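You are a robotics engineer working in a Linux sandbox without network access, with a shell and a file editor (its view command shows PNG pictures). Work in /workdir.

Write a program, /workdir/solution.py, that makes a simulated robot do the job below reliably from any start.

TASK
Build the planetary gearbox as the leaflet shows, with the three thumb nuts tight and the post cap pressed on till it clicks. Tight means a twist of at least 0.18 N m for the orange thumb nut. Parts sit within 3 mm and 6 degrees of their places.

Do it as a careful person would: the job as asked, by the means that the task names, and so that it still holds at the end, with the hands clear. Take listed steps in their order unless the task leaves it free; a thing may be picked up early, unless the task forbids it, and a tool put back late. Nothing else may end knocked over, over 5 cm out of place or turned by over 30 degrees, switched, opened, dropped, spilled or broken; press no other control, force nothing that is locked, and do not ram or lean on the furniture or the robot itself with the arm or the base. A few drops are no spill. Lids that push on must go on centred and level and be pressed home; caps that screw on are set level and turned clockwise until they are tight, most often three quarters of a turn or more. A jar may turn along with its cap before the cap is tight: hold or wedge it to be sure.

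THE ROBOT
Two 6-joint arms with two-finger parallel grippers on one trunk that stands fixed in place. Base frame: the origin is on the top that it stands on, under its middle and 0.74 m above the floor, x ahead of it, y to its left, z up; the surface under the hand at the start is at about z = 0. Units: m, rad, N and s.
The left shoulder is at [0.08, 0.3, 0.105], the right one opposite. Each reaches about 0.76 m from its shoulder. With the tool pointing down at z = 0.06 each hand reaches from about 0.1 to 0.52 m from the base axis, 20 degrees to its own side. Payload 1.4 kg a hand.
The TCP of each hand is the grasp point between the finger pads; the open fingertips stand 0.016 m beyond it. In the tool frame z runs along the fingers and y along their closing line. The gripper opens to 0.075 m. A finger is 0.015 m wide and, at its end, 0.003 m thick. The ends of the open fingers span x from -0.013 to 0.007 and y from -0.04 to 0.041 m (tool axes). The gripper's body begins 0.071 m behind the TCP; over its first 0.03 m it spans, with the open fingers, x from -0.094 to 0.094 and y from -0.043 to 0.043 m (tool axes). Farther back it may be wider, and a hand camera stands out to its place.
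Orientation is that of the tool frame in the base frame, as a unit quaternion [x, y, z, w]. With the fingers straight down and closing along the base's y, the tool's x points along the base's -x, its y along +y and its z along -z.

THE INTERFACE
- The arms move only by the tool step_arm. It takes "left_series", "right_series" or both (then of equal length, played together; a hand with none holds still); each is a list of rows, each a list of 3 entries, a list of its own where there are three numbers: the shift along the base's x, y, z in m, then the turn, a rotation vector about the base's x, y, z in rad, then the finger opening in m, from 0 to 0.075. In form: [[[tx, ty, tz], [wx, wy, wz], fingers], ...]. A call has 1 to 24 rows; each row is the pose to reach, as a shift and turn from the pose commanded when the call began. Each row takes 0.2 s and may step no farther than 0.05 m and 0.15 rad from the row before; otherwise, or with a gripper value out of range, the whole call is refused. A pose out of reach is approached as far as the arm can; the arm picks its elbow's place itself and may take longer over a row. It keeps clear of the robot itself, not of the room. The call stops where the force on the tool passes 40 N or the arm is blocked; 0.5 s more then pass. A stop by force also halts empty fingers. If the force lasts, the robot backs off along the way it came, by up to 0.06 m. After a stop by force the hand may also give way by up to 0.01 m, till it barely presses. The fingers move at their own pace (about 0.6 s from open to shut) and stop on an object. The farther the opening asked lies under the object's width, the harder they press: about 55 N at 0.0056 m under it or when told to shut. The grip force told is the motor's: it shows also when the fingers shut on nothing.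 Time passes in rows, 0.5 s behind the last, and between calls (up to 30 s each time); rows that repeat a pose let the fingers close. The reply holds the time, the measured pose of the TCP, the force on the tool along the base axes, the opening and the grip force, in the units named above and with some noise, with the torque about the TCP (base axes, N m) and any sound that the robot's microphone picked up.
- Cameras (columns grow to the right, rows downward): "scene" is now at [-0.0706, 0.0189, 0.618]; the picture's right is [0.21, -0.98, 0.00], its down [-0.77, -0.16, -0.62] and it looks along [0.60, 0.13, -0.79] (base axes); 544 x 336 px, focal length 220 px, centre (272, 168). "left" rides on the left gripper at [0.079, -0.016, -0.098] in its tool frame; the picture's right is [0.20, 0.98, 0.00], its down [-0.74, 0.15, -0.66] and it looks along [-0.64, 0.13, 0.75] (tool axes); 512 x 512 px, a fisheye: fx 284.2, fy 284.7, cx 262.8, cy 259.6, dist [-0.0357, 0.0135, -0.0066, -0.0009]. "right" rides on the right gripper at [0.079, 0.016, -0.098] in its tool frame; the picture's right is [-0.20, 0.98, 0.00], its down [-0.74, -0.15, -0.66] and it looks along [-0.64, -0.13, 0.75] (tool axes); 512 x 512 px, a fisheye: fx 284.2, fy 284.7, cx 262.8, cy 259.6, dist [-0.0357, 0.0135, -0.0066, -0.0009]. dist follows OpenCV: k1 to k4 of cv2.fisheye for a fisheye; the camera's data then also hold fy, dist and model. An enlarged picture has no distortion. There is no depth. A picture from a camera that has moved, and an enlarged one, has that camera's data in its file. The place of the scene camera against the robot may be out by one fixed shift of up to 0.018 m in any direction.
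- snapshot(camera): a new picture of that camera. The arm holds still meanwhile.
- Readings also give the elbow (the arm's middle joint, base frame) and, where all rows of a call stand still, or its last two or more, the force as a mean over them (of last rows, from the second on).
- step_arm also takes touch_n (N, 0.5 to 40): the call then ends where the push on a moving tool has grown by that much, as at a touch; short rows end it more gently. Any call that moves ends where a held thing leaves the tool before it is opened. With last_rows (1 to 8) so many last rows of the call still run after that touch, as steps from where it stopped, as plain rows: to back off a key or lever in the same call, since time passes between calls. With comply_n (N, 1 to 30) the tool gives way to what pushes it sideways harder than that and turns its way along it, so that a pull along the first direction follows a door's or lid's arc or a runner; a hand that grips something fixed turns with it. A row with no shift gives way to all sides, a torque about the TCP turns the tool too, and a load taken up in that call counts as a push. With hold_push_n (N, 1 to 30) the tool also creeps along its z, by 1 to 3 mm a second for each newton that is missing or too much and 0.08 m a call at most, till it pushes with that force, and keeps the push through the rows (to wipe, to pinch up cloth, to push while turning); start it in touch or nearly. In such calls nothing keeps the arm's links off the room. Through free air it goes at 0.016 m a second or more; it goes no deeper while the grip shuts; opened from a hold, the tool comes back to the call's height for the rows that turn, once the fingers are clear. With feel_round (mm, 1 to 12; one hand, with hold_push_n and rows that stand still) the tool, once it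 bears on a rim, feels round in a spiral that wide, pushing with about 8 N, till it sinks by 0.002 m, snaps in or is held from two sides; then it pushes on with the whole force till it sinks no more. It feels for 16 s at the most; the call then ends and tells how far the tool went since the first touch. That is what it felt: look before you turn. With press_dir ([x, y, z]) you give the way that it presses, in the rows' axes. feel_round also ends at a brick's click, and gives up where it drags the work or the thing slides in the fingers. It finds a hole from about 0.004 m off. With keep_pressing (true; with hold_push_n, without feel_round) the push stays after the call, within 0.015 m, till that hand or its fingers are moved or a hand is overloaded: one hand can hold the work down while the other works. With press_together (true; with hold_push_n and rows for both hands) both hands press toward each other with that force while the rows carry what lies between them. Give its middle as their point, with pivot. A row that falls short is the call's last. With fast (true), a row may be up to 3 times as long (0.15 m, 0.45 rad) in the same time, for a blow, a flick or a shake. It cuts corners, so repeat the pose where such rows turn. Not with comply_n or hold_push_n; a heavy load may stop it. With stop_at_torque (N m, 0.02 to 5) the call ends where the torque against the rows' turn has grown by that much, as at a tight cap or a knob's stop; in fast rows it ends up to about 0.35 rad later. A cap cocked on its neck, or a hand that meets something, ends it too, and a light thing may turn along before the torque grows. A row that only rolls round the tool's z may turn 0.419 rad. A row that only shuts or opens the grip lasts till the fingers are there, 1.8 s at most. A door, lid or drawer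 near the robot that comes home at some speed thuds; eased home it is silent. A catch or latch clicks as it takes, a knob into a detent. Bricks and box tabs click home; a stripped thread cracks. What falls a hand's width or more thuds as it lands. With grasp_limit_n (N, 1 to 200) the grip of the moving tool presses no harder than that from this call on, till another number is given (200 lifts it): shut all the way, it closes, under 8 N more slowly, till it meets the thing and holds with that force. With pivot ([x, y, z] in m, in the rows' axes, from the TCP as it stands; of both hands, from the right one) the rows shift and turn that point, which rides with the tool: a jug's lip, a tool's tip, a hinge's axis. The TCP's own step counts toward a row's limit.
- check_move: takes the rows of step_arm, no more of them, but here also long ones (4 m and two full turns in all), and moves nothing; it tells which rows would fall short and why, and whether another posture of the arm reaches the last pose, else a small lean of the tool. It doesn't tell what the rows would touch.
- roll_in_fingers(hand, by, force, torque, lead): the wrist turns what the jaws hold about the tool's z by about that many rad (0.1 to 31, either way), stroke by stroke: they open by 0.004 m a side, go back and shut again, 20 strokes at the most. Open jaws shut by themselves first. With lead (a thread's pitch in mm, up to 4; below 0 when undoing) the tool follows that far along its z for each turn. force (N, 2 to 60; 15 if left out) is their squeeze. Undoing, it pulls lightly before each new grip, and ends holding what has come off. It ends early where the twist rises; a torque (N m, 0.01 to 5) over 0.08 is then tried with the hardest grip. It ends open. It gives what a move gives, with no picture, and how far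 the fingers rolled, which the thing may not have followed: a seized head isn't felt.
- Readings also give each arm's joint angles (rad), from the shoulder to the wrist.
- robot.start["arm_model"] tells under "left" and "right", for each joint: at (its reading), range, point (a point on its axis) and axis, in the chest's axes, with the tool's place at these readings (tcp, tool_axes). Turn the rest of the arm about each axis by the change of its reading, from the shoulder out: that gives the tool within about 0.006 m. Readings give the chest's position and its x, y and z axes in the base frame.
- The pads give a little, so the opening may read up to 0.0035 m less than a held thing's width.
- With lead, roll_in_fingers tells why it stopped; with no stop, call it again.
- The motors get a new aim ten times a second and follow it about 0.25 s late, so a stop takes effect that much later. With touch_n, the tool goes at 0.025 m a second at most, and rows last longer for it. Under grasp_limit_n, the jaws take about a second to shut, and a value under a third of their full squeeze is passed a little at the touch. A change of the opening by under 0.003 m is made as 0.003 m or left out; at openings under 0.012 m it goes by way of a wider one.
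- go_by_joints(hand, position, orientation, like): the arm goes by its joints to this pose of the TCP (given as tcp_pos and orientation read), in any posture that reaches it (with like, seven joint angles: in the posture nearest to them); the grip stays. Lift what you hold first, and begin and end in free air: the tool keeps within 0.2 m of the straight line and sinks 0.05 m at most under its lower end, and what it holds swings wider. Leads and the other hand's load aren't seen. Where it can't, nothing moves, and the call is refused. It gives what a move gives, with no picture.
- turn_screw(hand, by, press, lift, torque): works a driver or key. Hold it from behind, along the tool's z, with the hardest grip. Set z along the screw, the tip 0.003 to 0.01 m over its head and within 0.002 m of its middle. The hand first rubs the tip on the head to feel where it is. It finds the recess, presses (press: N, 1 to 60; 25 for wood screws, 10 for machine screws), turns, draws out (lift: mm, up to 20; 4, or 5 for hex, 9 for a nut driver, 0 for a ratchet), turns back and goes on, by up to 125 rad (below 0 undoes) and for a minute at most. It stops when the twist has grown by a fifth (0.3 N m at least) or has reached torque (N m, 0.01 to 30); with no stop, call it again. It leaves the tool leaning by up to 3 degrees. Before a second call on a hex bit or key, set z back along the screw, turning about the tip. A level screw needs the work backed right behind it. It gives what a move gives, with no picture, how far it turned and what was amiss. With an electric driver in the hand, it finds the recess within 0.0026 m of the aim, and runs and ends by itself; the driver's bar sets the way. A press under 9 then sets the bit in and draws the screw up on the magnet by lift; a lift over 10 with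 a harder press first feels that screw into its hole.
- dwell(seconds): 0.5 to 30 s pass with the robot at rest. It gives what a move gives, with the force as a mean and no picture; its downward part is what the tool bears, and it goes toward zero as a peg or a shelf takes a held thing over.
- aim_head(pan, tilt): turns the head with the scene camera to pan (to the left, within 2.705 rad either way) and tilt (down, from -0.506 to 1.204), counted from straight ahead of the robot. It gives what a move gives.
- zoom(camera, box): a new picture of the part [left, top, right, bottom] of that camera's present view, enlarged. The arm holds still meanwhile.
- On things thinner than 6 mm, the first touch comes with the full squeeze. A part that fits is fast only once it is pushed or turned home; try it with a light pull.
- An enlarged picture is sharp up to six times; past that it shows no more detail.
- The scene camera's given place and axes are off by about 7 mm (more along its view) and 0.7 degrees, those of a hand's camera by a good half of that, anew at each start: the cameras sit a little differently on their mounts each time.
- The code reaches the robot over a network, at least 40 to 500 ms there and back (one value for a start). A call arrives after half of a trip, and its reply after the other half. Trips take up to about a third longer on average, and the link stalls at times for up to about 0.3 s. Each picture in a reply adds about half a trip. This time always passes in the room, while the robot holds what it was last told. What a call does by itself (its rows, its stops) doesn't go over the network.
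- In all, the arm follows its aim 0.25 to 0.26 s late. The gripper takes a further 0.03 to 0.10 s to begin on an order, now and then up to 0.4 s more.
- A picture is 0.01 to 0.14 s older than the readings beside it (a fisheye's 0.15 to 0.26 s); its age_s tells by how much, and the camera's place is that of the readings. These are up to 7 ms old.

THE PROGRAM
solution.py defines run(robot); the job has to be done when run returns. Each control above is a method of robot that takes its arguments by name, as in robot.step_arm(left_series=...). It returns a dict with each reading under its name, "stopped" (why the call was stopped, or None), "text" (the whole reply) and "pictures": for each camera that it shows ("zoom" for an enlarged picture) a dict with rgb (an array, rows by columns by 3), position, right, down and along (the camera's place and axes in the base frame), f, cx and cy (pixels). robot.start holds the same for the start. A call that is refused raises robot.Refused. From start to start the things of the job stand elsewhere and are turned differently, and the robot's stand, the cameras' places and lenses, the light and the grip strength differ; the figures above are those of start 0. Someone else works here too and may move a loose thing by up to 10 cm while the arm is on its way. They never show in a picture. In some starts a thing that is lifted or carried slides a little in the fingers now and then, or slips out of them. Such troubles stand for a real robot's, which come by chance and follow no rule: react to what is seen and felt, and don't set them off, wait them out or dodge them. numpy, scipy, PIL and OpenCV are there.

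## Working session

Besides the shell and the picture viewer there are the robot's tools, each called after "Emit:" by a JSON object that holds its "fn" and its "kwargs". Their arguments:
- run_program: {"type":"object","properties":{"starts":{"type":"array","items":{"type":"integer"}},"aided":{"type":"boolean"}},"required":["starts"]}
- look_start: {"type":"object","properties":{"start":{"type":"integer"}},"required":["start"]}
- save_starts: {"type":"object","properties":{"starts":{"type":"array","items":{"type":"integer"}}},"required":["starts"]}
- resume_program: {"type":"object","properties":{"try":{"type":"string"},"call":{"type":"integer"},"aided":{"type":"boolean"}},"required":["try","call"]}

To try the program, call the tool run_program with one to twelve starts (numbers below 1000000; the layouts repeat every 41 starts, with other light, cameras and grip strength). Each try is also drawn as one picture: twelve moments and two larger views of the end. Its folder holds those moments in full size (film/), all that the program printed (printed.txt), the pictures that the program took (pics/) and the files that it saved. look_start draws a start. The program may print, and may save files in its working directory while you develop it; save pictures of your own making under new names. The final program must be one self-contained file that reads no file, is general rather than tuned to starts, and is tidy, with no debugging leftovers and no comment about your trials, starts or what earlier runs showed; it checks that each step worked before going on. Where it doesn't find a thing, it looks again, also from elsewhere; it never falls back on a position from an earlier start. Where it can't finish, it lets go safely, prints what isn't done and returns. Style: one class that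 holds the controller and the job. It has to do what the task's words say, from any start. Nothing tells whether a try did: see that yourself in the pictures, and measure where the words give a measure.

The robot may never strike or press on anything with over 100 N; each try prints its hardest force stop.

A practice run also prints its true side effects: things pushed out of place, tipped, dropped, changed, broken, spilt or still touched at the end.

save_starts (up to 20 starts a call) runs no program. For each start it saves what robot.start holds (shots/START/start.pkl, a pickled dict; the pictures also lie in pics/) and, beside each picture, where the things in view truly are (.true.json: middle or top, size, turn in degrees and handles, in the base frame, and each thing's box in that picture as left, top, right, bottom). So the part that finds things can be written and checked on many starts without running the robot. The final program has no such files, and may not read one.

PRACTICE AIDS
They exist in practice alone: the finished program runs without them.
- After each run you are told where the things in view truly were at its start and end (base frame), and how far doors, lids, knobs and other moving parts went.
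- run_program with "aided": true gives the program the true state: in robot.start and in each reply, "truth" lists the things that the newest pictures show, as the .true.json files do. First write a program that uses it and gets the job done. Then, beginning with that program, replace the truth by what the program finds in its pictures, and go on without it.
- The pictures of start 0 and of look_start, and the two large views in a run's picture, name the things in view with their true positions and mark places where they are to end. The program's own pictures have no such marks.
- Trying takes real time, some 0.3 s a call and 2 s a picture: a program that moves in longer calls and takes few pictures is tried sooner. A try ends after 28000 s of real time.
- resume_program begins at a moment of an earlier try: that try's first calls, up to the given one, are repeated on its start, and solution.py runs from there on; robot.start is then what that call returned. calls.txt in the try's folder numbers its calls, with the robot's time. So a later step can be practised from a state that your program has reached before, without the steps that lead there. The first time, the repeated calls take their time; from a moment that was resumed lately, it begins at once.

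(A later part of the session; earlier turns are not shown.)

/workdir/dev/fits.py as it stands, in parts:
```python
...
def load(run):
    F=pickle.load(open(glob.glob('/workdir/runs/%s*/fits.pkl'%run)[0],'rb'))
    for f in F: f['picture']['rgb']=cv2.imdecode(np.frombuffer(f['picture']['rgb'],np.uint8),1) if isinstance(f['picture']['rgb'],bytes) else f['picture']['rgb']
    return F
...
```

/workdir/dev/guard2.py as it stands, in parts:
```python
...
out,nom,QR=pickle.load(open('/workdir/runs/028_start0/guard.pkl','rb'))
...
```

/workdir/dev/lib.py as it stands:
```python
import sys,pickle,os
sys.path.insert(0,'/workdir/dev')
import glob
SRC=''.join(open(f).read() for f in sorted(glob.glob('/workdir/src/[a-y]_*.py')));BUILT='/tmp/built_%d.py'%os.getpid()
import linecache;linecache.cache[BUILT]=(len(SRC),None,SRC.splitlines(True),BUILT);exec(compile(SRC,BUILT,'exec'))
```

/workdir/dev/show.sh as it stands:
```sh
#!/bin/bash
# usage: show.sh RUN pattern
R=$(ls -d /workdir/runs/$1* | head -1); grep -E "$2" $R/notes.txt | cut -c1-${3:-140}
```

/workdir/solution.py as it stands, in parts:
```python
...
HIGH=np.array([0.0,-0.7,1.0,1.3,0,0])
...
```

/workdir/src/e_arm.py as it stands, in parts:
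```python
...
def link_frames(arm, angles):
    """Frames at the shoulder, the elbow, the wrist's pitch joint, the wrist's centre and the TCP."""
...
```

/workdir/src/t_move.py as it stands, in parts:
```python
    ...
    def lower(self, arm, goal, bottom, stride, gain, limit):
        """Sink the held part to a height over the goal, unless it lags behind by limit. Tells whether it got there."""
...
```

```bash
cd /workdir; cat > /tmp/g5.py <<'E'
__name__='x'
exec(open('/workdir/dev/guard2.py').read())
D=[d for d in D if d[2]!='early']
F=np.array([link_frames(N,d[3]) for d in D]);op=np.array([d[1] for d in D]);hit=np.array([d[2]=='hit' for d in D])
FR=np.array(link_frames(nom['right'],QR));mode=np.array([d[0][1] if d[0][0]=='random' else 1 for d in D])
# hand balls: x,y,z,r ; finger balls move with opening
H0=np.array([[-44,0,-115,34],[-44,0,-165,38],[-68,22,-78,24],[-18,22,-78,24],[35,0,-120,12],[90,-16,-110,14]],float)
F0=np.array([[1,2,11,5],[-6,4,-8,10],[-10,6,-32,16],[-40,8,-50,16],[-75,8,-60,14]],float)
B0=np.array([40,33,35,70,100,20,36,30,  60,25,20,0,0, 30.])
def sd_box(p,c,h): 
    d=np.abs(p-c)-h;return np.linalg.norm(np.maximum(d,0),axis=-1)+np.minimum(d.max(-1),0)
def sd_c(rad,ax):
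    d=np.stack([rad,ax],-1);return np.linalg.norm(np.maximum(d,0),axis=-1)+np.minimum(d.max(-1),0)
def gaps(x):
    H=x[:H0.size].reshape(-1,4);Fi=x[H0.size:H0.size+F0.size].reshape(-1,4);b=x[H0.size+F0.size:]
    Hh=np.r_[H,H[2:4]*[1,-1,1,1]]
    f=Fi[None]+np.c_[0*op,op*500,0*op,0*op][:,None]
    balls=np.concatenate([np.broadcast_to(Hh,(len(D),*Hh.shape)),f,f*[1,-1,1,1]],1)
    T=F[:,4];P=np.einsum('nij,nkj->nki',T[:,:3,:3],balls[...,:3])+T[:,None,:3,3]*1e3;r=balls[...,3]
    res=[]
    for foot,sh in ((N.foot,F[:,0]),(nom['right'].foot,np.broadcast_to(FR[0],F[:,0].shape))):
        c=foot[:2]*1e3;L=np.einsum('nji,nkj->nki',sh[:,:3,:3],P-sh[:,None,:3,3]*1e3)
        res.append(np.stack([sd_c(np.hypot(L[...,0],L[...,2])-b[1],np.abs(L[...,1])-b[0]),sd_c(np.linalg.norm(P[...,:2]-c,axis=-1)-b[2],P[...,2]-b[3]),
          sd_box(P,np.r_[c,0],np.array([b[6],b[4],b[5]])),np.hypot(np.hypot(L[...,0],L[...,1]),np.maximum(np.maximum(-L[...,2],L[...,2]-264),0))-b[7]],-1))
    res=np.minimum(*res)
    rad=np.hypot(P[...,0]-b[11]-b[12]*P[...,2]/200,P[...,1])
    res=np.concatenate([res,np.stack([sd_c(np.hypot(P[...,0],P[...,1])-b[8],P[...,2]-b[9]),rad-b[10]],-1)],-1)
    return res-r[...,None]-b[13]
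x0=np.r_[H0.ravel(),F0.ravel(),B0]
def resid(x):
    g=gaps(x).min((1,2));g=np.where(hit,g,np.minimum(g,0))
    return np.r_[g/(1+(g/6)**2)**0.3,(x-x0)/2.5]
r=least_squares(resid,x0,max_nfev=40);x=r.x
print(x[:H0.size].reshape(-1,4),x[H0.size:H0.size+F0.size].reshape(-1,4),x[H0.size+F0.size:])
G=gaps(x);g=G.min((1,2));w=G.reshape(len(D),-1).argmin(1)
for m in (0,1,2): print(m,(hit&(mode==m)).sum(),np.percentile(g[hit&(mode==m)],[0,1,5,25,50,75,95,99,100]))
from collections import Counter
for k,n in Counter(w[hit]).most_common(25): print(divmod(k,6),n,np.percentile(g[hit&(w==k)],[0,10,50,90,100]))
E
python /tmp/g5.py
```

```text
[[ -43.5   -3.3 -114.7   30.7]
 [ -53.6   -5.2 -166.5   44.7]
 [ -74.8   43.4  -63.8   19.2]
 [ -17.1   34.1  -60.7   30.8]
 [  54.5   -2.2 -117.1   12.7]
 [  80.3  -19.8 -106.    17.1]] [[  0.9  17.1  -4.4   4.5]
 [-26.2  19.3 -11.4   0.6]
 [  9.9  31.9 -29.2  -2.4]
 [-46.7   1.5 -39.8  19.8]
 [-95.8  18.6 -53.9   0.7]] [ 15.9  49.4  35.   70.  110.3  51.6  43.5  40.4  55.4  50.6  19.7  33.9 -62.9   1.3]
0 187 [-17.  -12.2  -9.9  -2.8   0.2   5.9  11.7  18.2  23.7]
1 723 [-16.8 -11.8  -8.8  -2.7   0.    2.2   5.7   8.3  13.7]
2 83 [-11.4 -10.   -8.   -1.7   0.4   6.   12.8  20.4  24.1]
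(np.int64(3), np.int64(0)) 153 [-10.8  -5.9  -0.3   3.7  12.6]
(np.int64(7), np.int64(0)) 103 [-7.4 -4.   0.2  3.8  8.3]
(np.int64(5), np.int64(3)) 99 [-9.7 -7.1  0.5  5.  10.6]
(np.int64(5), np.int64(0)) 68 [-5.4 -2.7  0.2  3.6  7.2]
(np.int64(13), np.int64(2)) 53 [-16.8  -6.6  -1.2   7.8  16.4]
(np.int64(5), np.int64(5)) 38 [-11.4  -7.7  -2.3   5.1   9.9]
(np.int64(8), np.int64(2)) 36 [-13.8  -6.    0.6   9.5  24.1]
(np.int64(7), np.int64(2)) 29 [-15.   -8.9   0.6   6.3  12.5]
(np.int64(13), np.int64(4)) 27 [-12.1 -10.9  -0.3   9.1  18.1]
(np.int64(8), np.int64(0)) 22 [-15.4  -5.3   1.4   7.   11.2]
(np.int64(6), np.int64(5)) 22 [-4.  -2.   2.7 10.  11.5]
(np.int64(7), np.int64(5)) 22 [-7.3 -2.6  5.5 14.4 19.1]
(np.int64(14), np.int64(2)) 18 [-10.5  -2.1   2.2   6.4   7.7]
(np.int64(6), np.int64(0)) 17 [-3.6 -1.6  0.1  3.3  5. ]
(np.int64(16), np.int64(2)) 17 [-5.6 -1.3  1.4  5.  11.6]
(np.int64(3), np.int64(2)) 16 [-4.5 -3.4  0.3  9.5 12.9]
(np.int64(2), np.int64(0)) 16 [-4.7 -3.3  0.   2.1  3.1]
(np.int64(15), np.int64(2)) 16 [-9.  -6.1  0.1  4.8  7.6]
(np.int64(15), np.int64(0)) 14 [-10.8  -7.2  -0.7   2.6   3.8]
(np.int64(10), np.int64(0)) 14 [-10.7  -2.6   0.4   3.8   8.2]
(np.int64(5), np.int64(2)) 13 [-5.6 -4.9 -0.2  2.8  3.4]
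(np.int64(10), np.int64(2)) 12 [-7.1 -4.7  1.5  2.6  3.2]
(np.int64(13), np.int64(0)) 12 [-12.6 -10.2   0.2   8.1   8.3]
(np.int64(17), np.int64(5)) 12 [-7.8 -3.5 -0.2  9.1 10.3]
(np.int64(2), np.int64(2)) 10 [-14.2 -11.7  -5.5   2.6   3.3]
```

```bash
cd /workdir
dev/show.sh 026 'stroke|turn|tight|at nut' 220; python - <<'E'
import pickle
L=pickle.load(open('/workdir/runs/026_start87/log.pkl','rb'))
print(L[690][2].get('truth'))
E
```

```text
511 stroke 8.029 3.84 0.225
518 at nut [0.6 -0.5 -0.4|0.1 0.2 -0.0]
521 turn 0.05 [0.7 0.6 -1.7|-0.5 -0.2 1.4] 
528 at nut [0.7 0.5 -0.7|0.3 0.0 0.1]
531 turn 0.05 [1.6 2.8 -1.5|-0.1 -0.2 0.9] 
538 at nut [0.7 0.4 -0.2|0.3 -0.1 -0.0]
541 turn 0.05 [1.0 1.9 -1.5|0.1 -0.2 1.4] 
548 at nut [0.6 0.0 -0.2|0.2 -0.0 -0.1]
551 turn 0.06 [1.1 1.7 -1.0|0.2 -0.5 1.4] 
558 at nut [0.0 0.1 -1.4|0.3 0.3 -0.1]
561 turn 0.08 [0.7 0.7 -1.6|0.1 -0.2 1.2] 
568 at nut [0.9 0.3 -0.2|0.3 -0.1 -0.0]
571 turn 0.02 [2.0 0.7 -1.1|0.2 -0.4 1.3] 
578 at nut [-0.1 -0.0 -1.6|0.3 0.3 -0.0]
581 turn 0.03 [1.4 1.3 -2.1|-0.1 -0.2 1.1] 
588 at nut [0.8 0.2 -0.8|0.3 -0.1 0.1]
591 turn 0.06 [1.4 2.0 -1.8|-0.1 -0.1 1.4] 
598 at nut [-0.3 -0.4 -0.3|0.4 -0.2 0.1]
601 turn 0.03 [0.9 1.8 -1.4|-0.1 -0.4 1.3] 
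608 at nut [0.8 0.2 -0.6|0.3 -0.1 0.2]
611 turn 0.2 [-0.7 0.6 -2.2|-0.6 -0.0 2.2] 
618 at nut [0.6 0.1 -0.7|0.3 0.0 0.1]
621 turn 0.23 [-2.5 -1.1 -2.1|-0.8 0.5 2.1] 
629 at nut [0.2 0.0 -0.8|0.1 0.0 0.2]
631 tight 15 14 0.12 [-1.1 -0.3 -0.3|0.4 0.4 1.0] [-2.3, 2.6, 1.3] 
632 tight 15 12.9 0.15 [-1.0 -0.2 -0.3|0.5 0.4 0.5] [0.6, 1.3, 1.5] 
633 tight 15 11.2 0.11 [-0.2 -0.3 -0.5|0.5 0.3 0.5] [-0.2, -0.8, 2.1] 
634 tight 15 9.7 0.14 [0.3 -0.3 -0.8|0.3 0.0 0.5] [-2.0, 1.9, 1.2] 
635 tight 15 10.4 0.22 [0.1 -0.2 -0.6|0.2 -0.2 1.2] [2.6, 0.4, 2.3] 
636 tight 15 12.7 0.22 [-1.1 0.0 -0.8|0.5 -0.3 1.0] [3.3, 0.2, 4.4] 
637 tight 15 13 0.23 [-0.6 -0.0 -0.9|0.6 -0.3 0.7] [-0.1, 1.5, 1.2] 
638 tight 15 14.2 0.21 [-0.4 -0.6 -0.7|0.8 -0.2 0.8] [-1.4, 3.4, 0.2] 
644 at nut [-0.0 -0.5 -0.9|0.3 -0.5 0.2]
646 tight 25 21.1 0.2 [-0.3 -2.1 -1.2|0.3 0.4 1.2] [-1.6, 1.7, 0.4] 
647 tight 25 20.6 0.17 [-0.1 -2.2 -1.4|-0.0 0.2 1.0] [0.6, 1.4, 2.6] 
648 tight 25 22.7 0.14 [-0.3 -1.5 -1.2|0.3 -0.1 1.0] [0.6, -1.9, 1.1] 
649 tight 25 19.9 0.25 [0.0 -2.0 -1.3|0.1 0.0 0.8] [-1.0, 1.5, 0.5] 
650 tight 25 20.4 0.33 [-0.4 -2.0 -1.3|0.3 0.0 1.8] [-1.4, 1.0, 1.0] 
651 tight 25 23.6 0.32 [-0.4 -2.2 -1.1|0.3 -0.2 1.8] [2.2, -0.3, -0.5] 
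652 tight 25 23.5 0.41 [0.3 -2.5 -1.2|-0.0 -0.5 2.4] [1.1, 0.6, 0.1] 
653 tight 25 23.3 0.43 [0.4 -2.6 -1.4|-0.0 -0.4 2.5] [4.0, 0.0, 3.1] 
659 at nut [0.4 -0.1 -0.1|0.3 -0.4 0.2]
661 tight 35 34.4 0.49 [-1.4 -2.0 -0.6|0.2 0.3 2.7] [0.1, -0.1, 2.4] 
662 tight 35 35.3 0.44 [-1.4 -2.2 -0.8|0.4 0.4 2.3] [-3.1, 1.8, 0.0] 
663 tight 35 36.3 0.44 [-1.1 -1.9 -0.7|0.1 0.2 2.6] [2.2, -0.4, 4.7] 
664 tight 35 36.5 0.39 [-1.4 -1.9 -0.8|0.1 0.3 2.0] [-1.2, 0.9, 1.8] 
665 tight 35 35.3 0.28 [-0.3 -1.3 -0.4|0.2 -0.2 1.8] [-0.2, -1.0, 0.6] 
666 tight 35 34.3 0.21 [-1.0 -1.2 -0.9|-0.1 -0.1 1.2] [-0.5, -0.1, 1.4] 
667 tight 35 32.4 0.14 [0.1 -1.0 -0.6|0.4 -0.4 0.7] [1.8, -1.3, 2.5] 
668 tight 35 31.3 0.32 [-0.0 -2.0 -0.7|-0.1 -0.2 1.6] [2.3, -1.1, 4.6] 
674 at nut [-0.2 -0.4 0.5|0.3 -0.9 -0.2]
676 tight 200 60 0.54 [-0.5 -2.3 -0.2|0.3 0.0 2.9] [5.2, 0.5, 8.0] 
677 tight 200 60.4 0.56 [-0.4 -2.3 -0.2|0.2 -0.1 3.4] [-2.1, 0.7, 0.7] 
678 tight 200 60.1 0.62 [-0.3 -2.2 -0.4|0.3 0.4 3.7] [-3.2, 0.5, 1.0] 
679 tight 200 60 0.68 [-0.4 -2.6 -0.2|0.2 -0.1 3.6] [3.4, 1.4, 6.3] 
680 tight 200 59.7 0.72 [-0.4 -2.6 -0.1|0.1 -0.2 3.7] [2.2, 2.4, 4.8] 
681 tight 200 60.2 0.76 [-1.1 -2.8 -0.1|0.1 -0.4 3.9] [4.8, 1.9, 4.7] 
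682 tight 200 60.3 0.8 [-0.7 -3.2 -0.0|-0.0 -0.7 4.4] [3.8, 1.1, 4.6] 
683 tight 200 60.5 0.86 [-0.4 -3.4 -0.1|-0.0 -0.7 4.7] [3.3, -0.8, 6.8] 
[{'name': 'gearbox base', 'centre': [0.311, 0.194, 0.045], 'size': [0.14, 0.134, 0.089], 'yaw': -99.0, 'tilt': 0, 'foot_top_z': [0.0, 0.089]}, {'name': 'sealed bearing', 'centre': [0.302, 0.196, 0.015], 'size': [0.03, 0.03, 0.009], 'yaw': 33.0, 'tilt': 0, 'foot_top_z': [0.01, 0.019]}, {'name': 'planet carrier', 'centre': [0.307, 0.202, 0.035], 'size': [0.068, 0.061, 0.031], 'yaw': 143.0, 'tilt': 0, 'foot_top_z': [0.019, 0.05]}, {'name': 'ring gear', 'centre': [0.299, 0.203, 0.034], 'size': [0.124, 0.126, 0.048], 'yaw': 21.0, 'tilt': 0, 'foot_top_z': [0.01, 0.058]}, {'name': 'planet gear', 'centre': [0.313, 0.168, 0.041], 'size': [0.034, 0.034, 0.027], 'yaw': -128.0, 'tilt': 0, 'foot_top_z': [0.027, 0.054]}, {'name': 'planet gear', 'centre': [0.273, 0.2, 0.041], 'size': [0.034, 0.034, 0.027], 'yaw': 110.0, 'tilt': 0, 'foot_top_z': [0.027, 0.054]}, {'name': 'planet gear', 'centre': [0.321, 0.22, 0.041], 'size': [0.034, 0.034, 0.027], 'yaw': -99.0, 'tilt': 0, 'foot_top_z': [0.027, 0.054]}, {'name': 'sun gear', 'centre': [0.302, 0.196, 0.052], 'size': [0.033, 0.033, 0.05], 'yaw': 171.0, 'tilt': 0, 'foot_top_z': [0.027, 0.077]}, {'name': 'three-armed cover', 'centre': [0.292, 0.184, 0.062], 'size': [0.126, 0.112, 0.008], 'yaw': 141.0, 'tilt': 0, 'foot_top_z': [0.058, 0.066]}, {'name': 'hand crank', 'centre': [0.267, 0.019, 0.018], 'size': [0.058, 0.031, 0.036], 'yaw': 103.0, 'tilt': 0, 'foot_top_z': [0.0, 0.036]}, {'name': 'orange thumb nut', 'centre': [0.26, -0.042, 0.008], 'size': [0.025, 0.024, 0.016], 'yaw': -13.0, 'tilt': 0, 'foot_top_z': [0.0, 0.016]}, {'name': 'orange thumb nut', 'centre': [0.078, 0.158, 0.008], 'size': [0.025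, 0.024, 0.016], 'yaw': -107.0, 'tilt': 0, 'foot_top_z': [0.0, 0.016]}, {'name': 'orange thumb nut', 'centre': [0.363, 0.186, 0.074], 'size': [0.025, 0.024, 0.016], 'yaw': 48.0, 'tilt': 0, 'foot_top_z': [0.066, 0.082]}, {'name': 'post cap', 'centre': [0.435, 0.296, 0.008], 'size': [0.02, 0.02, 0.015], 'yaw': 36.0, 'tilt': 0, 'foot_top_z': [0.0, 0.015]}, {'name': 'plug-in relay', 'centre': [0.295, -0.248, 0.019], 'size': [0.015, 0.019, 0.023], 'yaw': -90.0, 'tilt': 0, 'foot_top_z': [0.007, 0.03]}, {'name': 'red fuse', 'centre': [0.245, -0.248, 0.017], 'size': [0.005, 0.019, 0.02], 'yaw': -90.0, 'tilt': 0, 'foot_top_z': [0.007, 0.027]}]
```

```bash
cd /workdir; python - <<'E'
import pickle,numpy as np
L=pickle.load(open('/workdir/runs/026_start87/log.pkl','rb'))
last=None
for i in range(505,692):
    fn,kw,r=L[i]
    T=r.get('truth',[])
    n=[(t['yaw'],t['foot_top_z'][0],t['centre'][:2]) for t in T if 'nut' in t['name'] and t['centre'][2]>0.05];b=[(t['yaw'],t['centre'][:2]) for t in T if 'base' in t['name']]
    if (n,b)!=last: print(i,fn,n,b,r.get('left_moment'),r.get('left_width'))
    last=(n,b)
print([l[2]['text'] for l in L if 'sound' in l[2].get('text','').lower() or 'click' in l[2].get('text','')][:2])
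E
```

```text
505 step_arm [(96.0, 0.072, [0.362, 0.188])] [(-98.0, [0.31, 0.195])] [-0.11, -0.17, 0.0] 0.0236
520 step_arm [(-42.0, 0.072, [0.362, 0.188])] [(-98.0, [0.31, 0.195])] [0.14, -0.04, 0.0] 0.0238
521 step_arm [(-139.0, 0.071, [0.362, 0.188])] [(-98.0, [0.31, 0.195])] [-0.08, -0.05, 0.05] 0.0238
522 step_arm [(-140.0, 0.071, [0.362, 0.188])] [(-98.0, [0.31, 0.195])] [-0.01, 0.0, 0.0] 0.0398
530 step_arm [(78.0, 0.071, [0.362, 0.188])] [(-98.0, [0.31, 0.195])] [0.1, -0.17, 0.03] 0.0245
531 step_arm [(-20.0, 0.071, [0.362, 0.188])] [(-98.0, [0.31, 0.195])] [0.03, -0.04, 0.05] 0.0245
532 step_arm [(-21.0, 0.071, [0.362, 0.188])] [(-98.0, [0.31, 0.195])] [-0.01, -0.02, 0.01] 0.0394
540 step_arm [(-161.0, 0.07, [0.362, 0.188])] [(-98.0, [0.31, 0.195])] [-0.02, -0.01, 0.05] 0.0245
541 step_arm [(102.0, 0.07, [0.362, 0.188])] [(-98.0, [0.31, 0.195])] [-0.05, -0.12, 0.05] 0.0245
550 step_arm [(-40.0, 0.07, [0.362, 0.188])] [(-98.0, [0.31, 0.195])] [0.04, -0.09, 0.07] 0.0236
551 step_arm [(-138.0, 0.069, [0.362, 0.188])] [(-98.0, [0.31, 0.195])] [-0.12, -0.13, 0.06] 0.0236
560 step_arm [(79.0, 0.069, [0.362, 0.188])] [(-98.0, [0.31, 0.195])] [0.14, -0.05, 0.05] 0.0245
561 step_arm [(-18.0, 0.069, [0.362, 0.188])] [(-98.0, [0.31, 0.195])] [-0.1, 0.03, 0.08] 0.0243
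562 step_arm [(-19.0, 0.069, [0.362, 0.188])] [(-98.0, [0.31, 0.195])] [0.02, 0.04, 0.01] 0.0393
570 step_arm [(-159.0, 0.068, [0.362, 0.188])] [(-98.0, [0.31, 0.195])] [0.1, -0.04, 0.04] 0.0241
571 step_arm [(105.0, 0.068, [0.362, 0.188])] [(-98.0, [0.31, 0.195])] [-0.1, -0.11, 0.02] 0.0241
572 step_arm [(104.0, 0.068, [0.362, 0.188])] [(-98.0, [0.31, 0.195])] [0.04, -0.01, -0.01] 0.0391
580 step_arm [(-39.0, 0.068, [0.362, 0.188])] [(-98.0, [0.31, 0.195])] [0.09, -0.13, 0.09] 0.0236
581 step_arm [(-137.0, 0.067, [0.362, 0.188])] [(-98.0, [0.31, 0.195])] [-0.08, -0.11, 0.03] 0.0236
582 step_arm [(-138.0, 0.067, [0.362, 0.188])] [(-98.0, [0.31, 0.195])] [0.03, 0.03, 0.03] 0.0398
590 step_arm [(80.0, 0.067, [0.362, 0.188])] [(-98.0, [0.31, 0.195])] [0.08, -0.12, 0.07] 0.0243
591 step_arm [(-17.0, 0.067, [0.362, 0.188])] [(-98.0, [0.31, 0.195])] [-0.03, -0.16, 0.06] 0.0243
592 step_arm [(-18.0, 0.067, [0.362, 0.188])] [(-98.0, [0.31, 0.195])] [0.02, -0.01, 0.05] 0.0393
600 step_arm [(-158.0, 0.066, [0.362, 0.188])] [(-98.0, [0.31, 0.195])] [0.09, -0.02, 0.06] 0.0241
601 step_arm [(110.0, 0.066, [0.362, 0.187])] [(-98.0, [0.31, 0.195])] [0.06, -0.04, 0.03] 0.0238
609 step_arm [(110.0, 0.066, [0.362, 0.188])] [(-98.0, [0.31, 0.195])] [0.02, 0.11, -0.05] 0.0241
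610 step_arm [(93.0, 0.066, [0.362, 0.187])] [(-98.0, [0.31, 0.195])] [0.0, 0.05, 0.15] 0.0245
611 step_arm [(92.0, 0.066, [0.362, 0.187])] [(-98.0, [0.31, 0.195])] [0.0, 0.01, 0.2] 0.0245
620 step_arm [(90.0, 0.066, [0.362, 0.187])] [(-98.0, [0.31, 0.195])] [0.03, 0.04, 0.15] 0.0245
621 step_arm [(89.0, 0.066, [0.362, 0.187])] [(-98.0, [0.31, 0.195])] [-0.03, 0.03, 0.23] 0.024
637 step_arm [(88.0, 0.066, [0.362, 0.187])] [(-98.0, [0.31, 0.195])] [-0.04, 0.05, 0.23] 0.0243
650 step_arm [(87.0, 0.066, [0.362, 0.187])] [(-98.0, [0.31, 0.195])] [-0.01, 0.02, 0.33] 0.0235
651 step_arm [(84.0, 0.066, [0.362, 0.187])] [(-98.0, [0.31, 0.195])] [0.04, -0.03, 0.32] 0.0233
652 step_arm [(81.0, 0.066, [0.362, 0.187])] [(-98.0, [0.31, 0.195])] [0.03, 0.01, 0.41] 0.0233
653 step_arm [(78.0, 0.066, [0.362, 0.187])] [(-98.0, [0.31, 0.195])] [-0.1, 0.11, 0.43] 0.0233
660 step_arm [(78.0, 0.066, [0.363, 0.187])] [(-98.0, [0.31, 0.195])] [-0.02, -0.03, 0.03] 0.0238
661 step_arm [(77.0, 0.066, [0.363, 0.187])] [(-98.0, [0.31, 0.195])] [0.07, -0.01, 0.49] 0.0238
662 step_arm [(76.0, 0.066, [0.363, 0.187])] [(-98.0, [0.31, 0.195])] [-0.19, -0.02, 0.44] 0.024
663 step_arm [(75.0, 0.066, [0.363, 0.187])] [(-98.0, [0.31, 0.195])] [-0.01, -0.04, 0.44] 0.0241
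665 step_arm [(74.0, 0.066, [0.363, 0.187])] [(-98.0, [0.31, 0.195])] [0.0, 0.02, 0.28] 0.024
676 step_arm [(73.0, 0.066, [0.363, 0.187])] [(-98.0, [0.31, 0.195])] [-0.22, 0.18, 0.54] 0.0231
677 step_arm [(69.0, 0.066, [0.363, 0.187])] [(-98.0, [0.31, 0.195])] [0.11, -0.15, 0.56] 0.0231
678 step_arm [(66.0, 0.066, [0.363, 0.187])] [(-98.0, [0.31, 0.195])] [0.1, -0.17, 0.62] 0.0231
679 step_arm [(62.0, 0.066, [0.363, 0.187])] [(-98.0, [0.31, 0.195])] [-0.16, 0.15, 0.68] 0.0233
680 step_arm [(58.0, 0.066, [0.363, 0.187])] [(-98.0, [0.31, 0.195])] [-0.41, 0.25, 0.72] 0.0233
681 step_arm [(55.0, 0.066, [0.363, 0.187])] [(-98.0, [0.31, 0.195])] [-0.32, 0.15, 0.76] 0.0233
682 step_arm [(52.0, 0.066, [0.363, 0.187])] [(-99.0, [0.31, 0.194])] [-0.23, 0.18, 0.8] 0.0233
683 step_arm [(49.0, 0.066, [0.363, 0.186])] [(-99.0, [0.311, 0.194])] [-0.16, 0.12, 0.86] 0.0235
684 step_arm [(48.0, 0.066, [0.363, 0.186])] [(-99.0, [0.311, 0.194])] [0.02, -0.02, 0.01] 0.0394
[]
```

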